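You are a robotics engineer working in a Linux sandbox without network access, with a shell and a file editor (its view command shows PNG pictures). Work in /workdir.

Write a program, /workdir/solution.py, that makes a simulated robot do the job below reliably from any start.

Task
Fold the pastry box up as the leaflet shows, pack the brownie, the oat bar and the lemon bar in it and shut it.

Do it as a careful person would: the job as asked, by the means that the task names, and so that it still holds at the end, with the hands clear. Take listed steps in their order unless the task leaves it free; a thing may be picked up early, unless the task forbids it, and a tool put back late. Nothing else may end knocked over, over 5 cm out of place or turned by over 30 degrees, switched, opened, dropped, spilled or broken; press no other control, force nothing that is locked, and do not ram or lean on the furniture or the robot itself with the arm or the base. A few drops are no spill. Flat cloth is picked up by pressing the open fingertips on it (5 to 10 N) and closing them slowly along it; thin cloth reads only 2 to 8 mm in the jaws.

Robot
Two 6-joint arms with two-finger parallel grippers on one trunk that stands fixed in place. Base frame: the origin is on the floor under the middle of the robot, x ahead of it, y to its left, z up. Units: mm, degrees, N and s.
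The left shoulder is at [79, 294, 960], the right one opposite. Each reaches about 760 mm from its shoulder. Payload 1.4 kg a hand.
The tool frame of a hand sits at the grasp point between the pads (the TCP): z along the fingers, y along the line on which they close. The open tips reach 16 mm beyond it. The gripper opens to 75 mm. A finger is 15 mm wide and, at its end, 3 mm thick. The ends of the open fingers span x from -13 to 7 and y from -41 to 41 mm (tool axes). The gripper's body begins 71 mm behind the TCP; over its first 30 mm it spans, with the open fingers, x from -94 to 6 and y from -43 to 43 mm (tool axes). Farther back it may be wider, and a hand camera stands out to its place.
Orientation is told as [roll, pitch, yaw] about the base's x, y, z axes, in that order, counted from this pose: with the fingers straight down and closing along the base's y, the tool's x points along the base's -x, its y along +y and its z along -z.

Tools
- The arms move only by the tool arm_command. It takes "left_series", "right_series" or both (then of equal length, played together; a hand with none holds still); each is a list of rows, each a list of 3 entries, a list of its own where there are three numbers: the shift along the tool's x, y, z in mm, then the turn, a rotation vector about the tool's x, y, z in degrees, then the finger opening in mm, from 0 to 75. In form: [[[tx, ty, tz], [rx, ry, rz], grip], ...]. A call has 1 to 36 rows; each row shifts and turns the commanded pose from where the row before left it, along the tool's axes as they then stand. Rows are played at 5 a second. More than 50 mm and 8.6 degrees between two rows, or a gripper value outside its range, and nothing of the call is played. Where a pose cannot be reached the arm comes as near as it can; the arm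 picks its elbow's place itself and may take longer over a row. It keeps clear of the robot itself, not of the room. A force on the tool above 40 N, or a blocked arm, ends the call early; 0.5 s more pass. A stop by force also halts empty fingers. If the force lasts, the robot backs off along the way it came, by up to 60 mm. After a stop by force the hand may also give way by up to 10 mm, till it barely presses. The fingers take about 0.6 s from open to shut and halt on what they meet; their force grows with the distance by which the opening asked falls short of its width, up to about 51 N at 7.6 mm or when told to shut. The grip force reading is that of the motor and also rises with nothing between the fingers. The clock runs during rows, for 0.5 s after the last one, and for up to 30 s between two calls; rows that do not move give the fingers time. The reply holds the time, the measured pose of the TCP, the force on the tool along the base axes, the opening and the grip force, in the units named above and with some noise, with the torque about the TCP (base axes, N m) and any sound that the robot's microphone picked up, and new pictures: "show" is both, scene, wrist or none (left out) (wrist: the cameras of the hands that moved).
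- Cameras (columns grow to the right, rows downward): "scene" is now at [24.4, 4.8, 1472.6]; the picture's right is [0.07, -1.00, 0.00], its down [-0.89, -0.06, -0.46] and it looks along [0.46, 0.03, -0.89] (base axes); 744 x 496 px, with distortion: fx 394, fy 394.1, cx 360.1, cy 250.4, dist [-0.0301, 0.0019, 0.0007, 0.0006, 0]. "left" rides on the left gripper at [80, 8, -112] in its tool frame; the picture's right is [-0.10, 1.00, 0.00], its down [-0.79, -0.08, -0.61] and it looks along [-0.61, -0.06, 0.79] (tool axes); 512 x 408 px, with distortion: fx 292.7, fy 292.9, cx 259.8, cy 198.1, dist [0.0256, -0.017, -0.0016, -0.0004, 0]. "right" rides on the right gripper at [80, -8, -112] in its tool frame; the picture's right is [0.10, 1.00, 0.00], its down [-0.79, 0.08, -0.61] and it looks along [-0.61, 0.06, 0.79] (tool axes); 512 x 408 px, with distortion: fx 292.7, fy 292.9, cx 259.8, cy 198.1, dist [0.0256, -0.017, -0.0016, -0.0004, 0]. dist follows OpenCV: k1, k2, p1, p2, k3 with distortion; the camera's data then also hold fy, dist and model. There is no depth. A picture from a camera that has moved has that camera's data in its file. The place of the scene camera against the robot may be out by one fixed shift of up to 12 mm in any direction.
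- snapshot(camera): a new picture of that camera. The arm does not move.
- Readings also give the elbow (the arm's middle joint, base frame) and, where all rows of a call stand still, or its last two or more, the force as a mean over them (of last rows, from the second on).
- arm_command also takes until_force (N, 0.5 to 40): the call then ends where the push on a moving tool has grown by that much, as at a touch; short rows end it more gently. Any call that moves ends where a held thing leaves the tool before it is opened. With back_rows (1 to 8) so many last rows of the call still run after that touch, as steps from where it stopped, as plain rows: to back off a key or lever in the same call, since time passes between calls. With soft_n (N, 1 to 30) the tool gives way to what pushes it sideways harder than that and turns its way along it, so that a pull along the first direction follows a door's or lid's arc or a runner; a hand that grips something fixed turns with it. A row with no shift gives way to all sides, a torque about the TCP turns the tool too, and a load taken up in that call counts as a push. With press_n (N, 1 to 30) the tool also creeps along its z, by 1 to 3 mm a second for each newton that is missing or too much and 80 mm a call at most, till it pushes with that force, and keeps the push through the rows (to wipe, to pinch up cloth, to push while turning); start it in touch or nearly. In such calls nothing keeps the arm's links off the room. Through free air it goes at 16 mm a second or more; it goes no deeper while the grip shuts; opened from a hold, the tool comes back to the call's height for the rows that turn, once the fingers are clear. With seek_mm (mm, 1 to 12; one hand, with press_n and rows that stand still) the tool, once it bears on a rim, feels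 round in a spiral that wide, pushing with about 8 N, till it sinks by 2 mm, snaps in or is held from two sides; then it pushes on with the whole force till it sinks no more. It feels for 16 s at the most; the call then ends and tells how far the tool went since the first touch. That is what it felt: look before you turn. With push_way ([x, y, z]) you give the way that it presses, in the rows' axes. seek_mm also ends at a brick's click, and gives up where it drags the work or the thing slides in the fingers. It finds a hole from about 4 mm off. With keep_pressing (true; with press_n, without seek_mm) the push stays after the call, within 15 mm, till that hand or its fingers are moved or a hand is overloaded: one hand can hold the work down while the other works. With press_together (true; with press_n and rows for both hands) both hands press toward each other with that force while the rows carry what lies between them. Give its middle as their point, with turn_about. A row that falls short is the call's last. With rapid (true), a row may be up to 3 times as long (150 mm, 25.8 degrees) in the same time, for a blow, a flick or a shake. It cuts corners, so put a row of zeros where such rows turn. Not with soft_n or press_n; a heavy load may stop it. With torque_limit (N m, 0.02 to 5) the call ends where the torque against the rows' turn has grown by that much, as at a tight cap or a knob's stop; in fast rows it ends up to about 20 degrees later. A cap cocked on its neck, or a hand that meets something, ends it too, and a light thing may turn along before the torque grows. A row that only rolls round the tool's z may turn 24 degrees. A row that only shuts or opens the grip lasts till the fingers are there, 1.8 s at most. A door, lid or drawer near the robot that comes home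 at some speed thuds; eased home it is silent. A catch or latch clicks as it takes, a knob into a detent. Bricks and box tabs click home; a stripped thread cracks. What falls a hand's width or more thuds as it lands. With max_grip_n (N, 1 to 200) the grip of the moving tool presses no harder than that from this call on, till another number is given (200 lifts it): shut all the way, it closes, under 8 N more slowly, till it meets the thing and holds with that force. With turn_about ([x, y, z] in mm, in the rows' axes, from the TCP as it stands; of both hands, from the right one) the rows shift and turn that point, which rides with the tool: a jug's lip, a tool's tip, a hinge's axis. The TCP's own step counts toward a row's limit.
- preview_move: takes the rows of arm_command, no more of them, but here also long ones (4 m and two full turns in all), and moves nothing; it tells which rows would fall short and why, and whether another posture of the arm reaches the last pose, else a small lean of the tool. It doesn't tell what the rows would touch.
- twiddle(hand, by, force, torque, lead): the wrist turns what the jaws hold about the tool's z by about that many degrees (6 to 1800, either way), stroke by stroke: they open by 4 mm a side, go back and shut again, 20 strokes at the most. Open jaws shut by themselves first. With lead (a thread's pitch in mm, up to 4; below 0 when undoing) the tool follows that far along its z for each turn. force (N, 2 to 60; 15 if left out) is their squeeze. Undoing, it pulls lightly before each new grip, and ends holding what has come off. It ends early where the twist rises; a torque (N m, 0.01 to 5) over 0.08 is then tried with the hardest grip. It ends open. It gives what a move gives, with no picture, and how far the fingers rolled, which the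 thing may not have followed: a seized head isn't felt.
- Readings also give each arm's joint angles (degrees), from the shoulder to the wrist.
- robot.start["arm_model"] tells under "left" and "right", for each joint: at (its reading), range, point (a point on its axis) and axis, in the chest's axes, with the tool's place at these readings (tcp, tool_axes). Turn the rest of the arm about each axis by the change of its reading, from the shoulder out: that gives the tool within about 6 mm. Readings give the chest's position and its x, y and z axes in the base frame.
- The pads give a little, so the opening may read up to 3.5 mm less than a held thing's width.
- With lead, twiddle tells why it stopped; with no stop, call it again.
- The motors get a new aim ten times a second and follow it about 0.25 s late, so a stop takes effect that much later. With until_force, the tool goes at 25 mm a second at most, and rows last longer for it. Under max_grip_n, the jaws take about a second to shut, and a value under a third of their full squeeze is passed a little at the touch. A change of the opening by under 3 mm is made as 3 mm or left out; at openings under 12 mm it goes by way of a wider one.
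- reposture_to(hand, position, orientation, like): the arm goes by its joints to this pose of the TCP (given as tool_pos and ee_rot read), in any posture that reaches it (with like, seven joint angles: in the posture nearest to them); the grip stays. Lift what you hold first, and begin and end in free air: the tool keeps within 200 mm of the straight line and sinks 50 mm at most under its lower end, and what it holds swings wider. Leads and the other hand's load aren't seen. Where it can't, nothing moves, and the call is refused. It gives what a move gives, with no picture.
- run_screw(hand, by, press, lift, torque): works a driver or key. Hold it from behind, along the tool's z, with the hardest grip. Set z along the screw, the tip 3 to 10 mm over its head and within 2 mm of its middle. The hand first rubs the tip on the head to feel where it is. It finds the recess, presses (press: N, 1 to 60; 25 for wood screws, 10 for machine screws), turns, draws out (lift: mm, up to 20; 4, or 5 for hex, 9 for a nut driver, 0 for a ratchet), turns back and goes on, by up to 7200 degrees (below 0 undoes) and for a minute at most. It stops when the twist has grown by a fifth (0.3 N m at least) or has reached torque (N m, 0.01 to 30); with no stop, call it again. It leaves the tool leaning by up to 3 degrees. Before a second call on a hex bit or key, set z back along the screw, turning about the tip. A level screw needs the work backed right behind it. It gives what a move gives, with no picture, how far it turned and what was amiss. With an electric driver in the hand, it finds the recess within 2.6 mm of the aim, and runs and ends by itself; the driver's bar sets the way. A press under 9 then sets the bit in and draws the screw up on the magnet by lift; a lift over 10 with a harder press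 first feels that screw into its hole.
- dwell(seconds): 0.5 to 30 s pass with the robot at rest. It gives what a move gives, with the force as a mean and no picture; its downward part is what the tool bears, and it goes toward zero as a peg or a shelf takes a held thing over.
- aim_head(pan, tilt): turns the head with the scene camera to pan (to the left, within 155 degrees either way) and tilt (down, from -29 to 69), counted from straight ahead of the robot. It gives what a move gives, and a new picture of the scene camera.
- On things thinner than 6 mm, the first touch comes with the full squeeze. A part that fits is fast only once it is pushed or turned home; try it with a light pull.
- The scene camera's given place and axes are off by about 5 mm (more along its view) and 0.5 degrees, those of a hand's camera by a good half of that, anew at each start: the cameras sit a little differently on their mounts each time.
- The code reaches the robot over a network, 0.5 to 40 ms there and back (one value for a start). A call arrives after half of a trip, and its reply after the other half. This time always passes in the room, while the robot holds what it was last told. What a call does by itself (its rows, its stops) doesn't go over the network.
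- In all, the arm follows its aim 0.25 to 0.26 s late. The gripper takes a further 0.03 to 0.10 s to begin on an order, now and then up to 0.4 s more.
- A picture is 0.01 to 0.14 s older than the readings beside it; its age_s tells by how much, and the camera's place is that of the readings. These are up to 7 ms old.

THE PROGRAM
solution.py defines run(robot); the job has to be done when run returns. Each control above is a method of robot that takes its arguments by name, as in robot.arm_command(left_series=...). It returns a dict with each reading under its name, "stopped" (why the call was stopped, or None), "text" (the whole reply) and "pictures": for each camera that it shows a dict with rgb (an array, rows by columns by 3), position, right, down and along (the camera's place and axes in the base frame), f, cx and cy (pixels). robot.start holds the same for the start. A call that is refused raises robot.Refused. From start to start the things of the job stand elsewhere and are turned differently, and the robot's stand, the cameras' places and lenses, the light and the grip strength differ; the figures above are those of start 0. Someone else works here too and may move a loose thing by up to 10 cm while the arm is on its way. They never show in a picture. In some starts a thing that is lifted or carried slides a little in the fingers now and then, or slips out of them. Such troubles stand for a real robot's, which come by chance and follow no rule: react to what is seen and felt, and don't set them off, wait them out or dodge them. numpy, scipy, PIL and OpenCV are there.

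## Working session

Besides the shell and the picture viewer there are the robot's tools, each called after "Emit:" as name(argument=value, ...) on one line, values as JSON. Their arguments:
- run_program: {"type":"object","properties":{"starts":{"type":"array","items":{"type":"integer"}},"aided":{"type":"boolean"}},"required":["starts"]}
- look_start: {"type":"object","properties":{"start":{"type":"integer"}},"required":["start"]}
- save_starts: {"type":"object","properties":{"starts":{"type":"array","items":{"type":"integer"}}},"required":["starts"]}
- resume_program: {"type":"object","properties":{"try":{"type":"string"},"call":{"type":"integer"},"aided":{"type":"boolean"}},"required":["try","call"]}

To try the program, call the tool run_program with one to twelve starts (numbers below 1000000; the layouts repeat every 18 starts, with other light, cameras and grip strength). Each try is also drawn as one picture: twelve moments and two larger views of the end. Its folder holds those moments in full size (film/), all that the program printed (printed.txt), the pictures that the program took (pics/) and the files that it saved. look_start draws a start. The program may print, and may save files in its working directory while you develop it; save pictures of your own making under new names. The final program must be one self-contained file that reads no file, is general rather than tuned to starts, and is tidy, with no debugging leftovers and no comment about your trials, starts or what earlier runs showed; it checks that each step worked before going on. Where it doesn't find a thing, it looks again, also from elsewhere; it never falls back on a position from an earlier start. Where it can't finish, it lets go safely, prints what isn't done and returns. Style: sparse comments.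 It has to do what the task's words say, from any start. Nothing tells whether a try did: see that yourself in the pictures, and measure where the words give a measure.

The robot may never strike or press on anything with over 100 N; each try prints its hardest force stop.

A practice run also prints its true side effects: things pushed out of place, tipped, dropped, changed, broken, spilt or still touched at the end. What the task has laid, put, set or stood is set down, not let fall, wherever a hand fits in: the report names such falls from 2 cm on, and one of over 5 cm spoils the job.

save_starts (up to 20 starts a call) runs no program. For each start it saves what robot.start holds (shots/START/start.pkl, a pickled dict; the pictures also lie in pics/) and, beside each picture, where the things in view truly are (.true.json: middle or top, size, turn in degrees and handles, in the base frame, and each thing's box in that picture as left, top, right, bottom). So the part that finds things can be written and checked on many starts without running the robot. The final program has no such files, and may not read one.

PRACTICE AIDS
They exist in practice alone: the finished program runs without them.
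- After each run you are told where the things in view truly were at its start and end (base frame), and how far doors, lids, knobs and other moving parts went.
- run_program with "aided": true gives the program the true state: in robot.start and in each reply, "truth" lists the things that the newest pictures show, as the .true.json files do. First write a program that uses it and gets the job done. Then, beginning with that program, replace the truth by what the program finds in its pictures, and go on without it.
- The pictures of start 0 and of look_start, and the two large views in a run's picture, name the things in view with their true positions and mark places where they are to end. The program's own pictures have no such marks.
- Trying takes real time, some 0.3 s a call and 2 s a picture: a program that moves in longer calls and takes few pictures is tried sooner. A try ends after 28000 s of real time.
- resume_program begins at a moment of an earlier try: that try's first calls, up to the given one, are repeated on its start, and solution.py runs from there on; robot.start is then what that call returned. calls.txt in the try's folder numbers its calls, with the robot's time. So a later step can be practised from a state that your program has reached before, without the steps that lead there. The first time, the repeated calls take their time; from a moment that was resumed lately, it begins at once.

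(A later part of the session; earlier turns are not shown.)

```bash
cd /workdir; cat src/f_rig.py
```

```text
# ---------------------------------------------------------------- moving the robot

class Stopped(Failed):
    pass


class Slipped(Failed):
    pass


def read_pose(reading, side):
    R = Rotation.from_euler('xyz', reading[side + '_ee_rot'], degrees=True).as_matrix()
    return frame(reading[side + '_tool_pos'], R) @ DOWN


class Hand:
    """Keeps an arm's aim and translates between true and read poses."""
    # Unknowns: joint offsets, joint give under weight, the arm's base, the camera's mount.
    USUAL = np.array([0] * 6 + [0.03, 0.12, 0.32, 0.05] + [0, 0, 0, 0.15, -0.5] + [0] * 6, float)
    SPREAD = np.array([1, 1, 1, 2.5, 2.5, 2.5] + [0.05, 0.12, 0.12, 0.15] + [14, 12, 5, 0.4, 0.5] + [3, 3, 5, 0.3, 0.3, 0.3])

    def __init__(self, side, reading):
        self.side = side
        self.command = read_pose(reading, side)
        self.lens = inv(self.command) @ View(reading['pictures'][side]).told
        self.grip = float(np.clip(reading[side + '_opening'], 0, 75))
        self.shots, self.tips = [], []
        self.adopt(np.zeros(len(self.SPREAD)))

    def adopt(self, errors):
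        self.errors = errors
        x = errors + self.USUAL
        root = frame(shoulder_of(self.side))
        self.offset, self.flex = x[:6], np.r_[0, x[6:10], 0]
        self.base = root @ nudge(np.r_[x[10:15], 0]) @ inv(root)
        self.mount = self.lens @ nudge(x[15:])

    def bend(self, q):
        return self.offset + self.flex * gravity_levers(self.side, q)

    def joints(self, T):
        return joints_for(self.side, inv(self.base) @ T)

    def pose(self, q):
        return self.base @ skeleton(self.side, q)[0]

    def true(self, read):
        q = joints_for(self.side, read)
        return self.pose(q + self.bend(q))

    def as_read(self, T):
        q = self.joints(T)
        if (q[..., 2] < FORE_BEND + 3).any():
            raise Failed(f'the {self.side} hand cannot reach that far')
        return skeleton(self.side, q - self.bend(q - self.bend(q)))[0]

    def leaning(self, T, force, point):
        """The aim at which the soft joints hold the tool at T while its point presses with that force."""
        def place(q):
            return origin(self.pose(q) @ frame(point))

        q = self.joints(T)
        torque = vec(*(((place(q + d) - place(q)) * force).sum(-1) for d in np.eye(6) * 0.01)) / math.radians(10)
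        self.as_read(T)
        return self.pose(q + JOINT_GIVE * torque)

    def spheres(self, T, opening):
        return apply(self.base, arm_spheres(self.side, self.joints(T), opening))

    @property
    def aim(self):
        return self.true(self.command)


class Rig:
    def __init__(self, robot):
        self.robot, self.reading = robot, robot.start
        self.hands = {side: Hand(side, robot.start) for side in SIDE}
        self.head_shift, self.head_error = np.eye(4), np.eye(4)
        self.heard = ''

    def pose(self, side):
        return self.hands[side].true(read_pose(self.reading, side))

    def opening(self, side):
        return self.reading[side + '_opening']

    def squeeze(self, side):
        return self.reading[side + '_gripper_force']

    def spheres(self, side):
        return self.hands[side].spheres(self.pose(side), self.opening(side))

    def play(self, paths, grips=None, carrying=False, **options):
        """Plays true poses, one a row; a grip is one number or one a row. Short lists stay at their last entry."""
        paths = {side: join(path) for side, path in paths.items()}
        grips = {side: np.atleast_1d((grips or {}).get(side, hand.grip)).clip(0, 75) for side, hand in self.hands.items()}
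        count = max(len(a) for a in (*paths.values(), *grips.values()))

        def filled(a):
            return a[np.arange(count).clip(0, len(a) - 1)]

        aims = {side: filled(paths.get(side, join(hand.aim))) for side, hand in self.hands.items()}
        grips = {side: filled(grips[side]) for side in SIDE}
        if arm_gap(*(self.hands[side].spheres(aims[side], grips[side]) for side in SIDE)).min() < -3:
            raise Failed('the arms would meet')
        commands = {side: self.hands[side].as_read(aims[side]) for side in SIDE}
        sides, done = list(paths), 0
        for _ in range(count + 3):
            done = self.play_some(sides, commands, grips, done, options)
            why = self.reading['stopped']
            if why:
                self.forget_aims(paths)
                if 'left the tool' not in why:
                    raise Stopped(why)
                if carrying:
                    raise Slipped(why)
                sides, done = list(SIDE), min(done, count - 1)
            if done >= count:
                return

    def play_some(self, sides, commands, grips, first, options):
        """Sends one call's worth of rows from first on, and tells with which row to go on."""
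        series, source = {side: [] for side in sides}, []
        last = {side: self.hands[side].command for side in sides}
        for i in range(first, len(commands[sides[0]])):
            parts = max(steps_between(last[side], commands[side][i], 49, 8.5) for side in sides)
            if source and len(source) + parts > 36:
                break
            for side in sides:
                way = blend(last[side], commands[side][i], np.arange(parts + 1) / parts)
                series[side] += [[list(d[:3]), list(d[3:]), float(grips[side][i])] for d in twist(inv(way[:-1]) @ way[1:])]
                last[side] = commands[side][i]
            source += [i] * parts
        self.reading = self.robot.arm_command(**{side + '_series': series[side] for side in sides}, **options)
        self.heard += self.reading.get('heard') or ''
        row = re.search(r'row (\d+)', self.reading['stopped'] or '')
        i = source[min(int(row[1]), len(source)) - 1] if row else source[-1]
        for side in sides:
            self.hands[side].command, self.hands[side].grip = commands[side][i], float(grips[side][i])
        return i + 1

    def forget_aims(self, moved):
        """A stop sets both aims to where the hands are; those that were moving get theirs anew."""
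        for side, hand in self.hands.items():
            hand.command = read_pose(self.reading, side)
        for side in moved:
            with contextlib.suppress(Failed):
                self.reposture(side)

    def reposture(self, side):
        command = self.hands[side].command
        orientation = Rotation.from_matrix((command @ DOWN)[:3, :3]).as_euler('xyz', degrees=True)
        try:
            self.reading = self.robot.reposture_to(hand=side, position=list(origin(command)), orientation=list(orientation),
                                                   like=self.reading[side + '_joint angles'])
            why = self.reading['stopped']
        except self.robot.Refused as refusal:
            why = refusal
        if why:
            self.forget_aims(())
            raise Failed(f'the {side} hand is held back: {why}')

    def go(self, side, path, grip=None, force=None, point=TIP, **options):
        """Moves one hand; force is what its point is to press with."""
        path = path if force is None else self.hands[side].leaning(path, force, point)
        self.play({side: path}, None if grip is None else {side: grip}, **options)

    def set_grip(self, side, opening, rows=3, **options):
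        self.go(side, self.hands[side].aim, [opening] * rows, **options)

    def wait(self, seconds):
        self.reading = self.robot.dwell(seconds=seconds)
        self.heard += self.reading.get('heard') or ''

    def settle(self, side):
        """In free air: brings a hand that was held back onto its aim."""
        distance, angle = apart(self.hands[side].command, read_pose(self.reading, side))
        if distance > 6 or angle > 2:
            self.reposture(side)

    def view(self, camera):
        view = View(self.reading['pictures'][camera])
        view.arms = [self.spheres(side) for side in SIDE]
        if camera == 'scene':
            view.T = self.head_shift @ view.told @ self.head_error
        else:
            view.read, view.slop = read_pose(self.reading, camera), 2.5
            view.T = self.pose(camera) @ self.hands[camera].mount
        return view

    def look(self, camera):
        self.reading = {**self.reading, 'pictures': self.robot.snapshot(camera=camera)['pictures']}
        return self.view(camera)

    def turn_head(self, pan, tilt):
        self.reading = self.robot.aim_head(pan=pan, tilt=tilt)
        return self.view('scene')


# ---------------------------------------------------------------- keeping clear
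# A margin is zero where something gets too tight; it counts about one for each millimetre to spare.

ROOMY = 25
ARMS_APART = 35


class Mover(Rig):
    """Knows where things stand and moves the hands round them."""

    def __init__(self, robot):
        super().__init__(robot)
        self.table, self.blocks, self.cakes, self.box, self.angles = np.eye(4), [], {}, None, {}
        self.packed, self.studied, self.load = {}, {}, None
        self.busy = {}  # hands at work, each with the way that it has to go back along before it lets go, if any

    def all_cakes(self):
        return {**self.cakes, **{name: self.box @ T for name, T in self.packed.items()}}

    def room_gap(self, P, radii):
        return np.min([(block.distance(P) - radii).min(-1) for block in self.blocks] + [np.full(P.shape[:-2], 999)], 0)

    def inland(self, P):
        return apply(inv(self.table), P)[..., 1]

    def cake_gap(self, P, radii, but=None):
        cakes = self.all_cakes() if but else self.cakes
        gaps = [(cake_block(name, T).distance(P) - radii).min(-1) for name, T in cakes.items() if name != but]
        return np.min(gaps + [np.full(P.shape[:-2], 999)], 0)

    def margin(self, side, T, opening=0, box=None, angles=None, touch=(), other=None, tips=False):
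        """How much room an arm has. Its fingers may meet the panels or the cake in touch, its very tips all panels."""
        hand = self.hands[side]
        q = hand.joints(T)
        read = q - hand.bend(q)
        panels = {} if box is None else {name: box @ pose for name, pose in unfold(angles).items()
                                         if (apply(pose, PANELS[name].outline)[..., 2] > 8).any() or (origin(box)[..., 2] > TABLE + 5).any()}
        shape = np.broadcast_shapes(q.shape[:-1], np.shape(opening), *(p.shape[:-2] for p in panels.values()),
                                    () if other is None else other.shape[:-2])
        margin = np.broadcast_to(3 * (slack(read) - 2), shape).copy()
        ok = margin > -20
        margin[~ok] -= 60

        def each(a, axes):
            return np.broadcast_to(a, shape + np.shape(a)[np.ndim(a) - axes:])[ok]

        if not ok.any():
            return margin
        S = apply(hand.base, arm_spheres(side, each(q, 1), each(opening, 0)))
        believed = arm_spheres(side, each(read, 1), each(opening, 0))
        cake = next((name for name in touch if name in CAKES), None)
        first = 0 if tips else TIPS
        gaps = [margin[ok], self.room_gap(S, RADII) - 8, 2 * self.cake_gap(S, RADII, cake) - 4,
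                3 * (S[:, FINGERS:, 2] - RADII[FINGERS:] - TABLE - CARD).min(1)]
        if tips:
            gaps.append(1.5 * (S[:, :FINGERS, 2] - RADII[:FINGERS] - TABLE - CARD).min(1))
        elif not cake:
            gaps.append(np.where(S[:, :2, 2] < TABLE + 9, self.inland(S[:, :2]) - 6, 999).min(1))
        for block, P, spare in ((CHEST, S, 3), (CHEST, believed, 11), (NECK, believed, 15), (SHOULDERS[side], believed, 15)):
            gaps.append(2 * ((block.distance(P[:, :-3]) - RADII[:-3]).min(1) - spare))
        for name, pose in panels.items():
            start = FINGERS if name in touch else first
            block = Block(each(pose, 2), PANELS[name].low, PANELS[name].high)
            gaps.append(3 * (block.distance(S[:, start:-4]) - RADII[start:-4]).min(1))
        if other is not None:
            gaps.append(arm_gap(S, each(other, 2)) - ARMS_APART)
        margin[ok] = np.min(gaps, 0)
        return margin

    def free_margin(self, side, T, opening):
        margin = self.margin(side, T, opening, self.box, self.angles, self.load[1:2] if self.load else (), self.spheres(OTHER[side]), True)
        return np.minimum(margin, self.load_margin(T)) if self.load else margin

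    def find_way(self, start, goal, margin, travel, spread, bias=0):
        """A path of numbers from start to goal that keeps its margin, with the margin at each point.

        travel tells how many millimetres a step in the numbers comes to.
        """
        ends = margin(np.array([start, goal]))
        length = travel(goal - start)

        def ways(x, count):
            t = np.linspace(0, 1, count)[:, None]
            bumps = np.stack([np.interp(t, (0, 0.25, 0.75, 1), k) for k in ((0, 1, 0, 0), (0, 0, 1, 0))])
            return start + t * (goal - start) + (x.reshape(len(x), 2, 1, -1) * bumps).sum(1)

        def lack(way):
            gone = np.cumsum(travel(np.diff(way, axis=1, prepend=way[:, :1])), 1)
            left = gone[:, -1:] - gone
            wanted = np.minimum(ROOMY, np.minimum(ends[0] - 2 + 0.3 * gone, ends[1] - 2 + 0.3 * left))
            return np.maximum(wanted - margin(way), 0), gone[:, -1]

        def score(x):
            short, gone = lack(ways(x, count))
            return -short.max(1) - short.mean(1) - (gone - length) / 100

        best, dense = np.zeros(2 * len(start)), int(length / 8) + 30
        for count, wide in ((int(length / 30) + 12, 0.6), (int(length / 15) + 20, 1.5), (dense, 1)):
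            if lack(ways(best[None], dense))[0].max() < (3 if wide < 1 else 12):
                break
            centre = np.tile(bias * np.ones(len(start)), 2) if wide != 1 else best
            best, _ = search(score, centre, np.tile(spread, 2) * wide, 100, 14, enough=-3)
        way = ways(best[None], dense)[0]
        margins = margin(way)
        if margins.min() < min(0, ends.min() - 6):
            raise Failed('found no free way')
        return way, margins

    def paced(self, way, margins, travel, fastest=45):
        """Picks rows from a dense path: short ones where it is tight."""
        tight = np.min([np.pad(margins, 3, 'edge')[i:i + len(margins)] for i in range(7)], 0)
        clock = np.cumsum(travel(np.diff(way, axis=0, prepend=way[:1])) / np.clip(1.4 * tight, 10, fastest) + 1e-6)
        ticks = np.linspace(0, clock[-1], math.ceil(clock[-1]) + 1)[1:]
        return np.array([np.interp(ticks, clock, column) for column in way.T]).T

    def fly(self, side, T, opening=None):
        """Takes a free hand to T."""
        hand = self.hands[side]
        opening = hand.grip if opening is None else opening
        if opening < hand.grip and self.free_margin(side, hand.aim, np.linspace(opening, hand.grip, 12)).min() < 0:
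            self.withdraw(side, 35)
        if opening < hand.grip:
            self.set_grip(side, opening, max_grip_n=200)

        def travel(dq):
            return norm(dq * (8, 6, 7, 5, 4.5, 5))

        way, margins = self.find_way(hand.joints(hand.aim), hand.joints(T), lambda q: self.free_margin(side, hand.pose(q), hand.grip),
                                     travel, vec(14, 14, 16, 22, 14, 20), vec(0, -4, -5, 9, 0, 0))
        path = join(hand.pose(self.paced(way, margins, travel)), T, T)
        self.go(side, path, [hand.grip] * (len(path) - 2) + [opening], carrying=bool(self.load))
        self.settle(side)

    def withdraw(self, side, distance, opening=None):
        """Draws a hand back along its fingers, as far as it reaches."""
        hand = self.hands[side]
        way = back_off(hand.aim, np.linspace(0, distance, int(distance / 12) + 2))
        q = hand.joints(way)
        reached = np.cumprod(slack(q - hand.bend(q)) > 0.5).sum()
        self.go(side, way[:max(reached, 1)], opening)
        self.busy.pop(side, None)

    def stand_aside(self, side, points=None, avoid=None, card=None):
        """Parks a free hand where it hides none of the points, away from the arm's spheres in avoid and the points in card."""
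        hand = self.hands[side]
        bearing, radius, height, pitch = combinations(np.arange(-80, 71, 10), (150, 210, 280), (190, 250, 330), (0, 25)).T
        tips = shoulder_of(side) * (1, 1, 0) + vec(radius * cosd(bearing), radius * sind(bearing), TABLE + height)
        T = join(hand.aim, tip_at(tips, bearing, pitch))
        S = hand.spheres(T, 30)
        cost = 3 * np.maximum(ROOMY + 5 - self.free_margin(side, T, 30), 0) + norm(S - S[0]).mean(1) / 40
        cost[0] -= 8
        if avoid is not None:
            cost += 2 * np.maximum(ARMS_APART + 45 - arm_gap(S[:, None], avoid.reshape(-1, len(RADII), 3)).min(1), 0)
        if card is not None:
            cost += 2 * np.maximum(40 - (norm(S[:, :, None] - card[::3]).min(-1) - RADII).min(-1), 0)
        if points is not None:
            cost += [100 * hidden_by(centres, origin(self.eye), points).mean() for centres in S]
        if cost.argmin():
            self.fly(side, T[cost.argmin()], 0)
```

```bash
cd /workdir; cat src/g_survey.py src/h_cakes.py
```

```text
# ---------------------------------------------------------------- calibration on the flat blank

def finger_tip(view, guess):
    """The pixel of a dark fingertip that points up in the picture, in front of the card."""
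    u, v = np.round(guess).astype(int)
    patch = cv2.GaussianBlur(view.rgb[v - 22:v + 30, u - 26:u + 27, 0].astype(np.float32), (0, 0), 0.6)
    bright, dark = np.median(patch[:20]), np.percentile(patch[-10:], 8)
    if dark > 0.65 * bright:
        return None
    cover = np.clip((bright - patch) / (bright - dark), 0, 1)
    solid = cv2.morphologyEx((cover > 0.5).astype(np.uint8), cv2.MORPH_OPEN, np.ones((3, 3), np.uint8))
    _, labels = cv2.connectedComponents(solid)
    low = labels[-1][labels[-1] > 0]
    if not len(low):
        return None
    finger = labels == np.bincount(low).argmax()
    top = np.flatnonzero(finger.any(1))[0]
    cover *= cv2.dilate(finger.astype(np.uint8), np.ones((5, 5), np.uint8))
    width = cover.sum(1)
    if not 4 < top < 38 or width[top + 3] > 12:
        return None
    row = np.interp(2.5, np.maximum.accumulate(width[top - 3:top + 4]), np.arange(top - 3, top + 4))
    rows = slice(top, top + 3)
    column = (cover[rows] * np.arange(53)).sum() / cover[rows].sum()
    return vec(u - 26 + column, v - 22 + row)


def see_tips(hand, view, T, opening):
    """Fingertips that stand out against the card; T is the camera's pose in the box frame."""
    seen = []
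    for point in [vec(6, 0, 16)] if opening < 4 else [vec(6, s * (opening / 2 + 0.9), 16) for s in (1, -1)]:
        guess = view.pixels(point, hand.lens)
        pixel = finger_tip(view, guess)
        around = view.rays(guess + lattice((-28, 0, 28), (-24, 0, 28))[:, :2], T)
        if pixel is not None and np.isfinite(card_distance(origin(T), around, {})).sum() > 7:
            seen.append((view, point, pixel))
    return seen


def fit_arm(hand):
    """Fits the arm's errors to its shots (read pose, camera's pose, whitening) and tips (view, point, pixel)."""
    if not hand.shots:
        return np.inf
    read, seen, whiten = (np.array(column) for column in zip(*hand.shots))

    def errors(x):
        hand.adopt(x)
        poses = whiten @ twist(inv(seen) @ hand.true(read) @ hand.mount)[..., None]
        pixels = [(view.pixels(point, hand.mount) - pixel) / 0.8 for view, point, pixel in hand.tips]
        return np.concatenate([poses.ravel(), *pixels, x / hand.SPREAD])

    fit = least_squares(errors, hand.errors, loss='soft_l1', f_scale=3, x_scale=hand.SPREAD, max_nfev=10)
    hand.adopt(fit.x)
    return np.median(abs(fit.fun[:6 * len(read)]))


class Moved(Failed):
    pass


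class Surveyor(Mover):
    """Finds the things in the room and calibrates the cameras and arms on the blank."""

    def survey(self):
        views = [self.view('scene')]
        rests = {'left': tip_at(vec(250, 380, 950), 15), 'right': tip_at(vec(200, -170, 950), 43)}
        for side in SIDE:
            self.fly(side, rests[side], 0)
        views = [self.turn_head(pan, 58) for pan in (40, 0)][::-1] + views
        self.eye = views[0].T
        for _ in range(3):
            self.map_room(views)
            self.clear_view(self.workspace())
            views = [self.look('scene')] + views
            if self.calibrate_head(views[0]):
                break
        else:
            raise Failed('could not find the blank')
        self.map_room(views)
        self.calibrate(8, 4)
        self.anchor([self.look('scene')] + views)
        self.calibrated_at = self.box

    def workspace(self):
        return apply(self.table, lattice(np.arange(-350, 541, 45), np.arange(20, 440, 45)))

    def clear_view(self, points):
        points = points[~CHEST.hides(origin(self.eye), points)]
        for side in SIDE:
            if side not in self.busy:
                self.stand_aside(side, points)

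    def map_room(self, views):
        for view in views:
            view.T = self.head_shift @ view.told @ self.head_error
        self.box, self.last_view = find_box(views, {}), views[0]
        plan = Plan(views)
        self.table, self.grey = find_table(plan, self.box)
        self.leaflet = find_leaflet(plan, origin(views[0].T), self.table, self.grey)
        self.blocks = furniture(self.table) + [leaflet_block(self.leaflet)]
        self.cakes = {}
        self.see_cakes(views)

    def card_on_ray(self, view, P):
        """How far beyond each point the view's ray through it meets the card."""
        eye, P = apply(inv(self.box), origin(view.T)), apply(inv(self.box), P)
        return card_distance(eye, unit(P - eye), self.angles) - norm(P - eye)

    def missing(self):
        return [name for name in CAKES if name not in self.cakes and name not in self.packed]

    def see_cakes(self, views):
        """Forgets the cakes that the first view shows to be gone, and looks for all that are missing."""
        def on_top(P):
            Q = apply(inv(self.table), P)
            ok = (abs(Q[..., 0]) < TABLE_SIZE[0] / 2) & (Q[..., 1] > 0) & (Q[..., 1] < 520)
            ok &= ~self.blocks[-1].hides(origin(views[0].T), P, 10)
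            ok[ok] = np.isinf(self.card_on_ray(views[0], P[ok]))
            return ok

        def in_tray(P):
            return (abs(apply(inv(self.box), P)[..., :2]) < 85).all(-1)

        for name, T in self.all_cakes().items():
            P = apply(T, lattice((-0.25, 0, 0.25), (-0.25, 0, 0.25), 1) * CAKES[name])
            P = P[views[0].sees(P) & (self.card_on_ray(views[0], P) > 0) & (self.card_on_ray(views[0], P - 15 * Z) > 0)]
            if len(P) > 4 and likeness(views[0], P, name, self.grey).mean() < 0.4:
                self.note('gone', name)
                (self.cakes if name in self.cakes else self.packed).pop(name)
        for name in self.missing():
            T, filled = find_cake(views, name, self.grey, on_top)
            if filled > 0.5:
                self.cakes[name] = T
            elif locked(self.angles):
                T, filled = find_cake(views[:1], name, self.grey, in_tray, CARD)
                if filled > 0.4 and in_tray(origin(T)):
                    self.packed[name] = inv(self.box) @ T
            self.note('cake', name, T, filled)

    def seek_cakes(self):
        """Looks round for cakes that are missing."""
        for pan in (0, 35, -35):
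            if self.missing():
                self.clear_view(self.workspace())
                self.see_cakes([self.turn_head(pan, 58)])
        self.turn_head(0, 58)
        if self.missing():
            raise Failed(f'cannot find the {self.missing()[0]}')

    def observe(self, loose=None, views=()):
        """Finds the box anew, with the loose angles (name: how far off it may be); views are hand pictures of it."""
        box = self.box
        for attempt in range(4):
            self.clear_view(apply(box, surface(self.angles, 60)) if attempt < 2 else self.workspace())
            views = [self.look('scene'), *(views if attempt == 0 else ())]
            if attempt:
                box = find_box(views, self.angles, self.box)
            angles = self.angles
            for name, spread in (loose or {}).items():
                angles = best_angles(views, box, angles, name, spread)
            box, angles, agree, expected = fit_box(views, box, angles, loose, reaches=(12, 8, 5, 3, 3))
            self.note('observe', box, {n: angles[n] for n in loose or {}}, agree, expected, views)
            if agree > max(40, 0.55 * expected):
                self.box, self.angles, self.last_view = box, angles, views[0]
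                self.see_cakes(views[:1])
                return
        raise Failed('lost sight of the box')

    def make_sure(self, side):
        """Raises if the box is no longer where it was last seen; where the arms hide it, that hand's camera tells."""
        def check(view):
            return fit_box([view], self.box, self.angles, spread=(3, 3, 1), reaches=(5, 3, 3))

        views = self.look('scene'), copy.copy(self.last_view)
        views[0].arms = views[1].arms = views[0].arms + views[1].arms
        (now, _, agree, _), (then, _, expected, _) = map(check, views)
        distance, angle = apart(now, then)
        moved = agree < 0.5 * expected or distance > 3 or angle > 1.2
        self.note('sure', distance, angle, agree, expected)
        if expected < 40:
            _, _, agree, expected = check(self.look(side))
            self.note('sure by hand', agree, expected)
            moved = agree < 0.25 * expected - 8
        if moved:
            raise Moved('the box has been moved')

    def calibrate_head(self, view):
        """Fits the scene camera's error and the blank's place to one picture of the blank."""
        box = find_box([view], {})
        T, whiten, count = locate_camera(view, inv(box) @ view.T, {}, (4, 3))

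        def errors(x):
            seen = box @ move(x[0], x[1], 0) @ turn(Z, x[2]) @ T
            return np.r_[whiten @ twist(inv(seen) @ view.told @ nudge(x[3:])), x[3:] / (7, 7, 9, 0.5, 0.5, 0.5)]

        if count >= 120:
            self.head_error = nudge(least_squares(errors, np.zeros(9)).x[3:])
        return count >= 120

    def calibration_poses(self, side, count):
        """Free poses from which the hand's camera sees much of the blank, as different as may be."""
        hand = self.hands[side]
        x, y = combinations((-50, 0, 50), range(-150, 231, 55)).T[..., None]
        swivel, pitch, roll, height = np.array([(0, 0, 0, 70), (55, 0, 0, 70), (-55, 0, 0, 70), (0, 35, 0, 70), (30, 10, 28, 70),
                                                (-30, 10, -28, 70), (0, 18, 0, 85), (35, 25, -20, 85), (-35, 25, 20, 85),
                                                (0, 38, 0, 150), (25, 35, -15, 150), (-25, 35, 15, 150)]).T
        centre = apply(self.box, vec(x, y, 0))
        R = attitude(heading(side, centre) + swivel, pitch, roll)
        ray = apply(R, vec(-0.35, 0, 0.94))
        camera = centre + ray * ((height + 120) / ray[..., 2])[..., None]
        T = (frame(camera) @ R @ move(-80, 0, 112))[centre[:, 0, 0] > 215].reshape(-1, 4, 4)
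        T = T[(self.margin(side, T, 75, tips=True) > 24) & (hand.joints(T)[:, 1] > -20)]
        q = hand.joints(T) * (2, 2, 1, 1, 1, 0.5)
        far = norm(origin(T) - origin(self.box)) / 5 + (T[:, 2, 3] - TABLE) / 3
        chosen = list(far.argsort()[:1])
        while len(chosen) < min(count, len(T)):
            chosen.append((norm(q[:, None] - q[chosen]).min(1) - 0.5 * far).argmax())
        return T[sorted(set(chosen), key=lambda i: q[i, 5])]

    def calibrate(self, count, tips):
        """Takes so many pictures of the blank with each hand and fits the arm to all that it has taken."""
        for side in SIDE:
            hand = self.hands[side]
            for attempt in range(4):
                earlier, before = list(hand.shots), self.box
                misfit = self.take_shots(side, count + attempt)
                self.observe()
                distance, angle = apart(before, self.box)
                self.note('calibrated', side, len(hand.shots), len(hand.tips), misfit, hand.errors)
                if distance > 1.5 or angle > 0.4 or misfit > 1.2:
                    hand.shots = earlier
                    hand.adopt(0 * hand.errors)
                    fit_arm(hand)
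                elif len(hand.shots) - len(earlier) > count / 2 and len(hand.tips) >= tips:
                    break
            else:
                raise Failed(f'could not calibrate the {side} arm')

    def take_shots(self, side, count):
        hand, misfit = self.hands[side], np.inf
        poses = self.calibration_poses(side, count)
        self.stand_aside(OTHER[side], avoid=hand.spheres(poses, 75))
        for i, pose in enumerate(poses[self.free_margin(side, poses, 75) > 12]):
            self.fly(side, pose, 75 * (i % 2))
            view = self.look(side)
            guesses = [(0, 0)] if hand.shots else [(0, 0), (4, 0), (-4, 0), (0, 4), (0, -4)]
            T, whiten, points = max((locate_camera(view, inv(self.box) @ view.T @ turn(X, a) @ turn(Y, b), self.angles) for a, b in guesses),
                                    key=lambda found: found[2])
            if points >= 60:
                hand.shots.append((view.read, self.box @ T, whiten))
                hand.tips += see_tips(hand, view, T, self.opening(side))
                misfit = fit_arm(hand)
        return misfit

    def anchor(self, views):
        """Moves the scene camera's frame onto the robot's, as the arms tell it."""
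        shift = np.mean([hand.errors[10:12] for hand in self.hands.values()], 0)
        self.head_shift = move(*-shift, 0)
        for hand in self.hands.values():
            hand.adopt(np.r_[hand.errors[:10], hand.errors[10:12] - shift, hand.errors[12:]])
            hand.shots = [(read, self.head_shift @ seen, whiten) for read, seen, whiten in hand.shots]
        self.map_room(views)

    def note(self, *words):
        pass
# ---------------------------------------------------------------- moving the cakes

def grasps(name, rough):
    """Poses of a hand that holds a cake, in the cake's frame, and their costs.

    Pitch adds to the reach; rough grasps add more by taking the cake at its near end or askew.
    """
    length, width, _ = CAKES[name]
    yaws = range(0, 360, 90 if length == width else 180)
    yaw, pitch = combinations(yaws, (0, 12, 24, 33, 41)).T
    poses, cost = turn(Z, yaw) @ tip_at(vec(0.35 * pitch - 11, 0, 4.5), 0, pitch, point=TOE), pitch / 8
    if not rough:
        return poses, cost
    yaw, pitch, skew = combinations(yaws, (33, 44, 50, 55), np.linspace(-1, 1, 5) * (18 if length == width else 28)).T
    s, c = sind(abs(skew)), cosd(skew)
    x = np.interp(pitch, (44, 55), (18, 10)) + (width * s - length * c) / 2
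    y = np.sign(skew) * (width / c + 2 * x * s / c - length * s - width * c) / 4
    more = turn(Z, yaw - skew) @ tip_at(vec(x, y, np.interp(pitch, (50, 55), (5, 9))), 0, pitch, point=TOE)
    return join(poses, more), np.r_[cost, 12 + pitch / 8 + abs(skew) / 3]


def cake_points(name, T):
    return apply(T, combinations((-0.5, -0.17, 0.17, 0.5), (-0.5, 0, 0.5), (0.3, 1)) * CAKES[name])


def slots(name):
    """Places for a cake in the tray, clear of the lid's wings and flap, and their costs: corners are best."""
    x, y, yaw = combinations(np.linspace(-1, 1, 13), np.linspace(-1, 1, 13), (0, 90, 180, 270)).T
    play = (76, 74) - np.where(yaw[:, None] % 180 == 0, CAKES[name][:2], CAKES[name][1::-1]) / 2
    return move(x * play[:, 0], 6 + y * play[:, 1], CARD) @ turn(Z, yaw), ((1 - abs(vec(x, y))) * play).sum(1) / 3


class Carrier(Surveyor):
    """Moves cakes out of the way and into the box."""

    def cake_room(self, name, T):
        """How far a cake at T keeps from the standing card and the other cakes."""
        card = surface(self.angles, 16)
        points = [apply(self.box, card[card[:, 2] > 8]), [(0, 0, 0)]]
        points += [cake_points(other, pose) for other, pose in self.all_cakes().items() if other != name]
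        return cake_block(name, T).distance(np.vstack(points)).min(-1)

    def grasp_margins(self, side, name, T, grips, opening):
        poses = up(vec(0, 25, 65 if T[0, 2, 3] > TABLE + 1 else 35)) @ (T[:, None] @ grips)[:, :, None]
        return np.minimum(self.margin(side, poses, opening, self.box, self.angles, [name]).min(-1), 15)

    def best_move(self, name, targets, cost):
        """The hand and the grasp for taking a cake to one of the targets, and that target."""
        grips, effort = grasps(name, rough=len(targets) and targets[0, 2, 3] < TABLE + 1)
        room = np.minimum(1.5 * self.cake_room(name, targets) - 6, 15)
        best = np.argsort(cost - 1.5 * room + 1000 * (room <= 0))[:min(1200, (room > 0).sum())]
        targets, cost, room = targets[best], cost[best], room[best]
        moves = []
        for side in SIDE:
            pick = self.grasp_margins(side, name, self.cakes[name][None], grips, 75)[0]
            for i in np.argsort(effort - pick + 1000 * (pick <= 0))[:min(8, (pick > 0).sum(), len(targets))]:
                margin = np.minimum(self.grasp_margins(side, name, targets, grips[i:i + 1], CAKES[name][1] + 12)[:, 0], room)
                score = np.where(margin > 0, 1.5 * margin + pick[i] - cost - effort[i], -np.inf)
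                moves.append((score.max(), side, grips[i], targets[score.argmax()]))
        best = max(moves, key=lambda found: found[0], default=[-np.inf])
        return best[1:] if np.isfinite(best[0]) else None

    def free_places(self, name, card):
        """Places on the table for a cake, and their distances from the blank and from the card's points."""
        u, v, yaw = combinations(range(-480, 500, 24), range(55, 420, 24), range(0, 180, 30)).T
        T = self.table @ move(u, v, 0) @ turn(Z, yaw)
        T = T[(norm(origin(T) - (150, 0, TABLE)) < 620) & (self.room_gap(origin(T)[:, None] + 20 * Z, 0) > 50)]
        gap = cake_block(name, T).distance(np.vstack([card, apply(self.box, surface(self.angles))]) * (1, 1, 0) + TABLE * Z).min(-1)
        T, gap = T[gap > 22], gap[gap > 22]
        return join(T, T @ turn(Z, 180)), np.tile(gap, 2)

    def park(self, name, card=np.zeros((0, 3))):
        """Sets a cake down where it is easy to take, clear of the card's points; one out of reach is turned instead."""
        T, gap = self.free_places(name, card)
        handy = np.max([self.grasp_margins(side, name, T[:len(T) // 2], grasps(name, False)[0][1::5], 75).max(1) for side in SIDE], 0)
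        cost = norm(origin(T) - origin(self.cakes[name])) / 25 - np.minimum(gap, 110 if len(card) else 50) / 4
        cost -= np.tile(handy.clip(-60), 2) * (0.2 if len(card) else 1)
        if self.carry(name, T, cost):
            return
        centre = origin(self.cakes[name])
        lanes = np.vstack([centre + np.arange(60, 230, 20)[:, None] * unit((shoulder_of(side) - centre) * (1, 1, 0)) for side in SIDE])
        for other, pose in self.cakes.items():
            if other != name and cake_block(other, pose).distance(lanes).min() < 18:
                return self.park(other, np.vstack([card, lanes]))
        self.turn_cake(name)

    def nearest_first(self):
        return sorted(self.cakes, key=lambda name: norm(origin(self.cakes[name])[:2]))

    def pack(self, name):
        places, cost = slots(name)
        if self.carry(name, self.box @ places, cost):
            self.packed[name] = inv(self.box) @ self.cakes.pop(name)
            self.observe()
        else:
            self.park(name)

    def table_shade(self, view, centre):
        ring = centre + lattice(range(-120, 121, 8), range(-120, 121, 8))
        shades = shade_of(sample(view.colour, view.pixels(ring[view.sees(ring)])))
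        shades = shades[shades[:, 0] > np.median(shades[:, 0]) - 0.7]
        return np.median(shades[shades[:, 1] <= np.percentile(shades[:, 1], 35)], 0)

    def look_closely(self, name):
        """Finds a cake anew with a hand's camera."""
        near = origin(self.cakes[name])
        swivel, pitch, distance = combinations((0, 30, -30, 60, -60), (0, 10, 20, 30, 40), (90, 130, 170)).T
        choices = []
        for side in SIDE:
            T = frame(near) @ attitude(heading(side, near) + swivel, pitch) @ frame(-TIP - distance[:, None] * vec(-0.4, 0, 0.92))
            margin = self.margin(side, T, 75, self.box, self.angles, tips=True)
            cost = 3 * np.maximum(20 - margin, 0) + abs(swivel) / 15 + pitch / 4 + distance / 10 + norm(near - shoulder_of(side)) / 30
            choices.append((cost.min(), side, T[cost.argmin()]))
        _, side, T = min(choices, key=lambda choice: choice[0])
        self.stand_aside(OTHER[side], avoid=self.hands[side].spheres(T, 75))
        self.fly(side, T, 75)
        view = self.look(side)
        T, filled = find_cake([view], name, self.table_shade(view, near), lambda P: norm(P - near) < 60)
        self.note('close', name, T, origin(T) - near, filled, view)
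        if filled < 0.45:
            del self.cakes[name]
            raise Moved(f'the {name} has been moved')
        self.cakes[name] = T
        self.studied[name] = T

    def come_to(self, side, name, T, opening):
        """Takes a hand to T and makes sure that the cake has stayed where it was."""
        self.stand_aside(OTHER[side], avoid=self.hands[side].spheres(T, opening))
        self.fly(side, T, opening)
        view, cake = self.look(side), self.cakes[name]
        P = apply(cake, lattice((-0.25, 0, 0.25), (-0.25, 0, 0.25), 0.6) * CAKES[name])
        P = P[view.sees(P)]
        alike = likeness(view, P, name, self.table_shade(view, origin(cake))).mean() if len(P) > 2 else 1
        self.note('still', name, len(P), alike, view)
        if alike < 0.3:
            del self.cakes[name]
            raise Moved(f'the {name} has been moved')
        self.busy[side] = None

    def turn_cake(self, name):
        """Pushes a far cake at one end so that it turns toward the hand."""
        length, width, _ = CAKES[name]
        yaw, end, most = combinations(range(0, 360, 90 if length == width else 180), (1, -1), (30, 45, 60, 80)).T[..., None]
        along = end * (length / 2 - 9)
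        pivot = move(-(length ** 2 + width ** 2) / 13 / along, 0, 0)
        cakes = self.cakes[name] @ turn(Z, yaw) @ pivot @ turn(Z, end * (np.linspace(0, 1, 16) * (most + 18) - 18)) @ inv(pivot)
        tips = origin(cakes @ move(along, -width / 2 - 2, 0))
        room = np.minimum(self.cake_room(name, cakes[:, -1]), self.room_gap(cake_points(name, cakes[:, -1]), 0))
        grips, effort = grasps(name, True)
        then = np.max([(self.grasp_margins(side, name, cakes[:, -1], grips, 75) - effort / 2).max(1) for side in SIDE], 0)
        choices = []
        for side, swivel, pitch in itertools.product(SIDE, (0, 20, -20), (48, 55)):
            way = heading(side, tips[:, :1]) + swivel
            paths = tip_at(tips + 13 * Z, way, pitch)
            margin = self.margin(side, join(up(30) @ paths[:, :1], paths), 0, self.box, self.angles, [name]).min(1)
            facing = cosd(yaw_of(cakes) + 90 - way)[:, 3:].min(1)
            score = np.min([margin, 2 * room, 12 * (facing + 0.6)], 0).clip(None, 10)
            score = np.where(score > 0, score + then - most[:, 0] / 10, -np.inf)
            choices.append((score.max(), side, paths[score.argmax()], cakes[score.argmax(), -1]))
        score, side, path, cake = max(choices, key=lambda choice: choice[0])
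        if not np.isfinite(score):
            raise Failed(f'cannot reach the {name}')
        self.note('turn', name, side, self.cakes[name], cake, score)
        self.come_to(side, name, up(30) @ path[0], 0)
        self.go(side, join(up(vec(20, 12, 6, 2)) @ path[0], path, path[-1]))
        self.cakes[name] = cake
        self.go(side, up(vec(0, 2, 10, 20, 35)) @ back_off(path[-1], vec(4, 10, 14, 16, 16)))
        del self.busy[side]

    def carry(self, name, targets, cost):
        """Takes a cake to the best of the targets; tells whether it could reach one."""
        if self.studied.get(name) is not self.cakes[name]:
            self.look_closely(name)
        found = self.best_move(name, targets, cost)
        if found is None:
            return False
        side, grip, target = found
        T = self.cakes[name] @ grip
        self.note('carry', name, side, self.cakes[name], target, apply(grip, TOE), np.degrees(np.arccos(-grip[2, 2])))
        self.stand_aside(OTHER[side], avoid=self.hands[side].spheres(line(T, up(60) @ target @ grip, 60, 30), 75))
        self.come_to(side, name, up(35) @ T, 75)
        self.go(side, up(vec(30, 24, 18, 13, 8, 4, 1, 0)) @ T)
        for force in (3, 4, 5):
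            self.go(side, T, [0] * (12 if force == 3 else 6), max_grip_n=force)
            self.note('gripped', self.opening(side), self.squeeze(side))
            if self.squeeze(side) > 3:
                break
        self.load = side, name, grip
        if not self.holds_cake():
            raise Failed(f'missed the {name}')
        self.go(side, up(vec(3, 8, 14, 18)) @ T, carrying=True)
        self.set_down(target)
        return True

    def set_down(self, target):
        side, name, grip = self.load
        lift = 70 if target[2, 3] > TABLE + 1 else 18
        self.fly(side, up(lift) @ target @ grip)
        self.go(side, up(np.r_[np.arange(lift, 8, -8), 5, 2, 0, -1, -1]) @ target @ grip, carrying=True)
        self.note('lowered', self.opening(side))
        if not self.holds_cake():
            raise Slipped(f'lost the {name}')
        self.set_grip(side, self.opening(side) + 14, 4)
        self.cakes[name], self.load = target, None
        self.go(side, up(np.linspace(4, max(lift, 35), 6)) @ target @ grip)
        del self.busy[side]

    def holds_cake(self):
        side, name, _ = self.load
        return self.opening(side) > CAKES[name][1] - 8

    def load_margin(self, T):
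        """How much room the carried cake has with the hand at T."""
        _, name, grip = self.load
        cake = T @ inv(grip)
        P = cake_points(name, cake)
        return 2 * np.min([self.cake_room(name, cake), self.room_gap(P, 0), CHEST.distance(P).min(-1), P[..., 2].min(-1) - TABLE - 11], 0)
```

```bash
cd /workdir; cat src/i_plan.py
```

```text
# ---------------------------------------------------------------- choosing how and where to work

def jaws(inner, lean, opening, flip, skew=0):
    """In a crease's frame: a hand across it with the inner fingertip at inner, leaning in over the base."""
    return frame(inner) @ turn(X, lean) @ move(0, opening / 2, 0) @ attitude(90 + 90 * flip) @ turn(Y, skew) @ frame(-TIP)


def inner_tip(opening, flip):
    return TIP + vec(0, flip * (opening / 2 + 1.5), 0)


def by_faces(x, y, way, flip, skew=0):
    """In a panel's frame: a hand that holds it by its faces, the fingers pointing that way."""
    return move(x, y, 0) @ turn(Z, way) @ turn(Y, 90) @ turn(Z, 90 * flip) @ turn(Y, skew) @ frame(-TIP)


def ramp(force, rows, more=0):
    return np.minimum(np.arange(1, rows + more + 1) / rows, 1)[:, None] * force


FRONT = turn(Z, 180)
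SLANTS = np.array([(0, 0), (0, 50), (0, -50), (15, 0), (15, 45), (15, -45), (30, 0), (42, 0)], float)


def finger_on(side, P, slant):
    """Shut fingers with their toe on P; slant holds their pitch and how far the hand is swung off the arm's line."""
    return tip_at(P, heading(side, P) + slant[..., 1], slant[..., 0], point=TOE)


class Step:
    """Something that one hand does to the box, while a helper may hold it.

    Each option has a cost and a few telling poses in the box frame; shape gives the box's angles at these.
    """
    helper, bearing = None, vec(0, 0, 0)

    def sketch(self, options, cost, poses, openings, shape, touch):
        self.options, self.cost, self.poses, self.openings = options, np.ravel(cost), poses, np.array(openings, float)
        self.shape, self.touch = shape, touch

    def swept(self):
        """Points that the raised card passes through."""
        size = self.poses.shape[:2]
        P = np.vstack([surface({name: np.broadcast_to(angle, size)[i, k] for name, angle in self.shape.items()}, 36)
                       for i in (0, -1) for k in range(size[1])])
        return np.unique(P[P[:, 2] > 15].round(), axis=0)


class Finger:
    """A helper that holds the box down with a fingertip on one of the spots."""
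    opening, touch = 0, ()

    def __init__(self, angles, x, y):
        self.shape, self.spots = dict(angles), lattice(x, y, CARD)
        self.cost = (norm(self.spots - self.spots[0])[:, None] / 40 + SLANTS[:, 0] / 15).ravel()

    def poses(self, side, boxes):
        return back_off(finger_on(side, apply(boxes, self.spots)[:, :, None], SLANTS).reshape(len(boxes), -1, 1, 4, 4), (25, 0))

    def take(self, job, side, option):
        job.press(side, self.poses(side, job.box[None])[0, option, 1], 18)

    def leave(self, job, side):
        job.go(side, up(vec(2, 8)) @ job.pose(side))
        job.withdraw(side, 22)


class WallGrip:
    """A helper that holds the locked tray by its front wall."""
    opening, touch = 16, ('front', 'top', 'inner', 'near front ear', 'far front ear')
    options = combinations((0, 35, -35), (1, -1), (0, 15, -15, 30, -30))
    cost = abs(options[:, 0]) / 15 + abs(options[:, 2]) / 6

    def __init__(self, shape):
        along, flip, skew = self.options.T
        self.shape, self.grips = shape, FRONT @ jaws(vec(along, 88.7, 28), 0, 9.5, flip, skew)

    def poses(self, side, boxes):
        return boxes[:, None, None] @ tipped(self.shape.get('tilt', 0)) @ self.grips[:, None]

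    def take(self, job, side, option):
        T = job.box @ self.grips[option]
        job.approach(side, T, 30, 45)
        job.go(side, T, [0] * 4, max_grip_n=200)
        job.busy[side] = join(T)
        job.note('wall', job.opening(side))
        if not 6 < job.opening(side) < 13:
            raise Failed('missed the front wall')

    def leave(self, job, side):
        job.set_grip(side, 26)
        job.withdraw(side, 45)
        job.angles = {**job.angles, 'grips': job.angles['grips'] + 1}


class Planner(Carrier):
    """Picks hands, options and the box's place for the steps, and moves the box there."""
    doubted = ()

    def rate(self, step, boxes, breadth=1):
        """For each place of the box: the margin of the best choice, its cost, hand and option, and the helper's option."""
        each, choices, places = np.arange(len(boxes)), [], boxes[:, None, None]
        P = apply(boxes, step.swept)
        room = np.min([CHEST.distance(P).min(-1) - 4, self.room_gap(P, 0) - 8, self.inland(apply(boxes, step.bearing)) - 15], 0)
        for side in SIDE:
            margins = self.margin(side, places @ step.poses, step.openings, places, step.shape, step.touch).min(-1)
            margins = np.minimum(margins, room.clip(None, ROOMY)[:, None])
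            for option in np.argsort(step.cost - margins - 50 * (margins > 0))[:, :breadth if step.helper else 1].T:
                margin, cost, hold = margins[each, option], step.cost[option], np.zeros(len(boxes), int)
                live = margin > 0
                if step.helper and live.any():
                    busy = self.hands[side].spheres(boxes[live, None] @ step.poses[option[live]], step.openings)
                    gap, hold[live] = self.rate_helper(OTHER[side], step.helper, boxes[live], busy)
                    margin[live], cost[live] = np.minimum(margin[live], gap), cost[live] + step.helper.cost[hold[live]]
                choices.append((margin, cost, np.full(len(boxes), side), option, hold))
        best = np.argmax([margin - cost + 50 * (margin > 0) for margin, cost, *_ in choices], 0)
        return [np.array(column)[best, each] for column in zip(*choices)]

    def rate_helper(self, side, helper, boxes, busy):
        """For each box, the margin of the helper's best option while the other arm takes up the busy spheres, and that option."""
        T = helper.poses(side, boxes)
        margin = self.margin(side, T, helper.opening, boxes[:, None, None], helper.shape, helper.touch).min(-1)
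        i, j = np.nonzero(margin > 0)
        S = self.hands[side].spheres(T[i, j], helper.opening)
        for k in range(busy.shape[1]):
            margin[i, j] = np.minimum(margin[i, j], arm_gap(S[:, min(k, S.shape[1] - 1)], busy[i, k]) - ARMS_APART)
        best = (np.minimum(margin, ROOMY) - helper.cost + 50 * (margin > 0)).argmax(1)
        return margin[np.arange(len(boxes)), best], best

    def can(self, step):
        return self.rate(step, self.box[None], 3)[0][0] > 1

    def box_margin(self, boxes):
        """How well the box keeps on the table and clear of the other things."""
        P = apply(boxes, surface(self.angles))
        inland = self.inland(apply(boxes, vec(0, (0, 80), 0))).min(-1)
        return np.min([self.room_gap(P, 0) - 8, self.cake_gap(P, 0) - 10, CHEST.distance(P).min(-1) - 12, inland - 35], 0)

    @contextlib.contextmanager
    def without_cakes(self):
        cakes, self.cakes = self.cakes, {}
        try:
            yield cakes
        finally:
            self.cakes = cakes

    def best_place(self, steps):
        """The place for the box that suits the first step and as many of the next as may be; cakes can be moved."""
        rng = np.random.default_rng(1)
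        boxes = join(self.box, on_table(*rng.uniform((230, -200, -25), (560, 260, 85), (6000, 3)).T))
        with self.without_cakes() as cakes:
            least = np.minimum(self.box_margin(boxes) + 8, ROOMY)
            P = apply(boxes, surface(self.angles, 60))
            liking = rng.uniform(0, 4, len(boxes)) + 6 * (np.arange(len(boxes)) == 0)
            liking -= sum(3 * (cake_block(name, T).distance(P).min(-1) < 30) for name, T in cakes.items())
            passed = 0
            for step in steps:
                order = np.argsort(-least - liking)[:(least > (8 if passed else 2)).sum()]
                margins = np.zeros(0)
                while len(margins) < len(order) and (margins > 15).sum() < (40 if step.helper else 300):
                    margins = np.r_[margins, self.rate(step, boxes[order[len(margins):len(margins) + 60]])[0]]
                if not (margins > (8 if passed else 3)).any():
                    break
                order, passed = order[:len(margins)], passed + 1
                boxes, least, liking = boxes[order], np.minimum(least[order], margins), liking[order]
        self.note('place', passed, len(steps), least.max(), (least > 8).sum(), boxes[(least + liking).argmax()])
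        if not passed:
            raise Failed(f'found no place to fold the {steps[0].name}')
        return boxes[(least + liking).argmax()]

    def box_way(self, goal):
        """Poses for the box on its way to the goal, 5 mm apart."""
        def travel(d):
            return norm(d * (1, 1, 4))

        start = vec(*origin(self.box)[:2], yaw_of(self.box))
        end = vec(*origin(goal)[:2], start[2] + wrap(yaw_of(goal) - start[2]))
        way, margins = self.find_way(start, end, lambda x: self.box_margin(on_table(*np.moveaxis(x, -1, 0))), travel, vec(30, 30, 10))
        return join(self.box, on_table(*self.paced(way, margins, travel, 5).T))

    def clear_way(self, goal, spare):
        """Parks the cakes that lie on the box's way, or within spare of its goal."""
        def in_way(name):
            gaps = cake_block(name, self.cakes[name]).distance(way * (1, 1, 0) + TABLE * Z).min(-1)
            return gaps[0] < spare or gaps.min() < min(14, gaps[-1] - 3)

        with self.without_cakes():
            way = apply(self.box_way(goal)[::-4], surface(self.angles, 48))
        for _ in range(6):
            name = next(filter(in_way, self.nearest_first()), None)
            if name is None:
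                return
            self.park(name, way.reshape(-1, 3)[::3])

    def slide(self, goal):
        """Drags the blank toward the goal with a fingertip of each hand, as far as they reach."""
        boxes = self.box_way(goal)
        flat = lattice((-125, -60, 0, 60, 125), (-190, -125, -60, 0, 60, 125, 190, 250, 310), CARD)
        eye = vec(0, 50, 1e5)
        flat = flat[abs(card_distance(eye, unit(flat - eye), self.angles) - norm(flat - eye)) < 0.5]
        while len(boxes) > 1:
            keys = boxes[np.linspace(0, len(boxes) - 1, 6).astype(int)]
            picks = []
            for side in SIDE:
                T = finger_on(side, np.swapaxes(apply(keys, flat), 0, 1)[:, None], SLANTS[:, None])
                margin = np.minimum(self.margin(side, T, 0, keys, self.angles).min(-1), 15) - SLANTS[:, 0] / 12
                spot = np.flatnonzero(margin.max(1) > 2)
                slant = margin[spot].argmax(1)
                picks.append((flat[spot], SLANTS[slant], margin[spot, slant], self.hands[side].spheres(T[spot, slant], 0)))
            (a, _, room_a, arm_a), (b, _, room_b, arm_b) = picks
            if len(a) and len(b):
                room = np.minimum(np.minimum(room_a[:, None], room_b), arm_gap(arm_a[:, None], arm_b).min(-1) - ARMS_APART)
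                score = room + np.minimum(norm(a[:, None] - b), 300) / 20 - 100 * (room < 2)
                if score.max() > 0:
                    break
            boxes = boxes[:len(boxes) * 2 // 3]
        else:
            raise Failed('found no hold to slide the box by')
        paths = {}
        for side, (spots, slants, _, _), i in zip(SIDE, picks, np.unravel_index(score.argmax(), score.shape)):
            paths[side] = finger_on(side, apply(boxes, spots[i]), slants[i])
        self.note('slide', len(boxes), boxes[-1], room.flat[score.argmax()])
        for side in SIDE:
            self.stand_aside(side, avoid=self.hands[OTHER[side]].spheres(paths[OTHER[side]][:1], 0))
        for side in SIDE:
            self.press(side, paths[side][0], 8)
        self.make_sure('right')
        self.box = boxes[-1]
        self.rub(paths)
        for side in SIDE:
            self.withdraw(side, 30)
        self.observe()

    def rub(self, paths):
        """Takes pressing fingertips along their paths, pushing on as hard as it takes for them to keep up."""
        ways = {side: unit(np.gradient(apply(path, TOE), axis=0) + 1e-9) for side, path in paths.items()}
        push, last = dict.fromkeys(SIDE, 4.0), len(paths['left']) - 1
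        for rows in np.array_split(np.arange(last + 1), last // 6 + 1) + [[last] * 3] * 4:
            self.play({side: self.hands[side].leaning(paths[side][rows], push[side] * ways[side][rows] - 8 * Z, TOE) for side in SIDE})
            lags = {side: (apply(paths[side][rows[-1]], TOE) - apply(self.pose(side), TOE)) @ ways[side][rows[-1]] for side in SIDE}
            push = {side: np.clip(push[side] + 0.22 * lags[side], 0, 11) for side in SIDE}
            if rows[-1] == last and max(lags.values()) < 2.5:
                break
        self.note('rubbed', push, lags)
        self.play({side: join(self.hands[side].leaning(path[-1], -4 * Z, TOE), up(vec(0, 6)) @ path[-1]) for side, path in paths.items()})

    def drag(self, goal):
        """Drags the locked tray toward the goal by its front wall, as far as one hand reaches."""
        boxes, grip, best = self.box_way(goal), WallGrip(self.angles), []
        for side in SIDE:
            margin = self.margin(side, grip.poses(side, boxes)[:, :, 0], 16, boxes[:, None], self.angles, grip.touch)
            least = np.minimum.accumulate(margin)
            count = (least > 3).sum(0)
            score = 5 * count + np.minimum(least[count - 1, np.arange(len(count))], 15) - grip.cost
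            best.append((score.max(), side, score.argmax(), count[score.argmax()]))
        _, side, option, count = max(best)
        if count < 2:
            raise Failed('found no hold to drag the box by')
        path = boxes[:count] @ grip.grips[option]
        self.note('drag', side, count, len(boxes), boxes[count - 1])
        self.stand_aside(OTHER[side], avoid=self.hands[side].spheres(path[::4], 16))
        grip.take(self, side, option)
        self.box, self.busy[side] = boxes[count - 1], None
        self.go(side, join(path, path[-1]))
        grip.leave(self, side)
        self.observe()

    def approach(self, side, T, opening, distance=30, check=True):
        """Flies a hand to a place behind T, makes sure that the box is still there, and goes in along the fingers."""
        self.fly(side, back_off(T, distance), opening)
        if check:
            self.make_sure(side)
        self.busy[side] = None
        self.go(side, back_off(T, [d for d in (70, 55, 42, 30, 20, 13, 8, 4, 1.5, 0) if d < distance]))

    def press(self, side, T, force):
        self.approach(side, T, 0, 25, check=False)
        self.go(side, T, force=ramp(-force * Z, 5, 1), point=TOE)
        if apply(self.pose(side), TOE)[2] > apply(T, TOE)[2] + 7:
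            raise Failed('the fingertip met something on its way down')

    def place_for(self, steps):
        """Moves the box until the first step can be done, and as many of the next as may be."""
        goal = self.best_place(steps)
        for _ in range(5):
            distance, angle = apart(self.box, goal)
            there = distance < 20 and angle < 6
            if there and self.calibrated_at is not None and max(apart(self.box, self.calibrated_at) * vec(1, 3)) > 80:
                self.calibrated_at = None
                with contextlib.suppress(Failed):
                    self.calibrate(5, 0)
            if there and self.can(steps[0]):
                return
            with self.without_cakes():
                cramped = there and self.can(steps[0])
            self.clear_way(goal, 110 if cramped else 25)
            if not cramped:
                (self.drag if locked(self.angles) else self.slide)(goal)
        raise Failed('could not move the box into reach')

    def perform(self, step):
        (margin,), _, (side,), (option,), (hold,) = self.rate(step, self.box[None], 3)
        self.note(type(step).__name__, step.name, side, step.options[option], margin)
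        other, self.doubted = OTHER[side], step.touch
        if step.helper:
            self.stand_aside(side, avoid=self.hands[other].spheres(step.helper.poses(other, self.box[None])[0, hold], 0))
            step.helper.take(self, other, hold)
        else:
            self.stand_aside(other, avoid=self.hands[side].spheres(self.box @ step.poses[option], step.openings))
        loose = step.do(self, side, *step.options[option])
        views = [self.look(side)]
        if other in self.busy:
            step.helper.leave(self, other)
        self.observe(loose, views)
        self.doubted = ()
```

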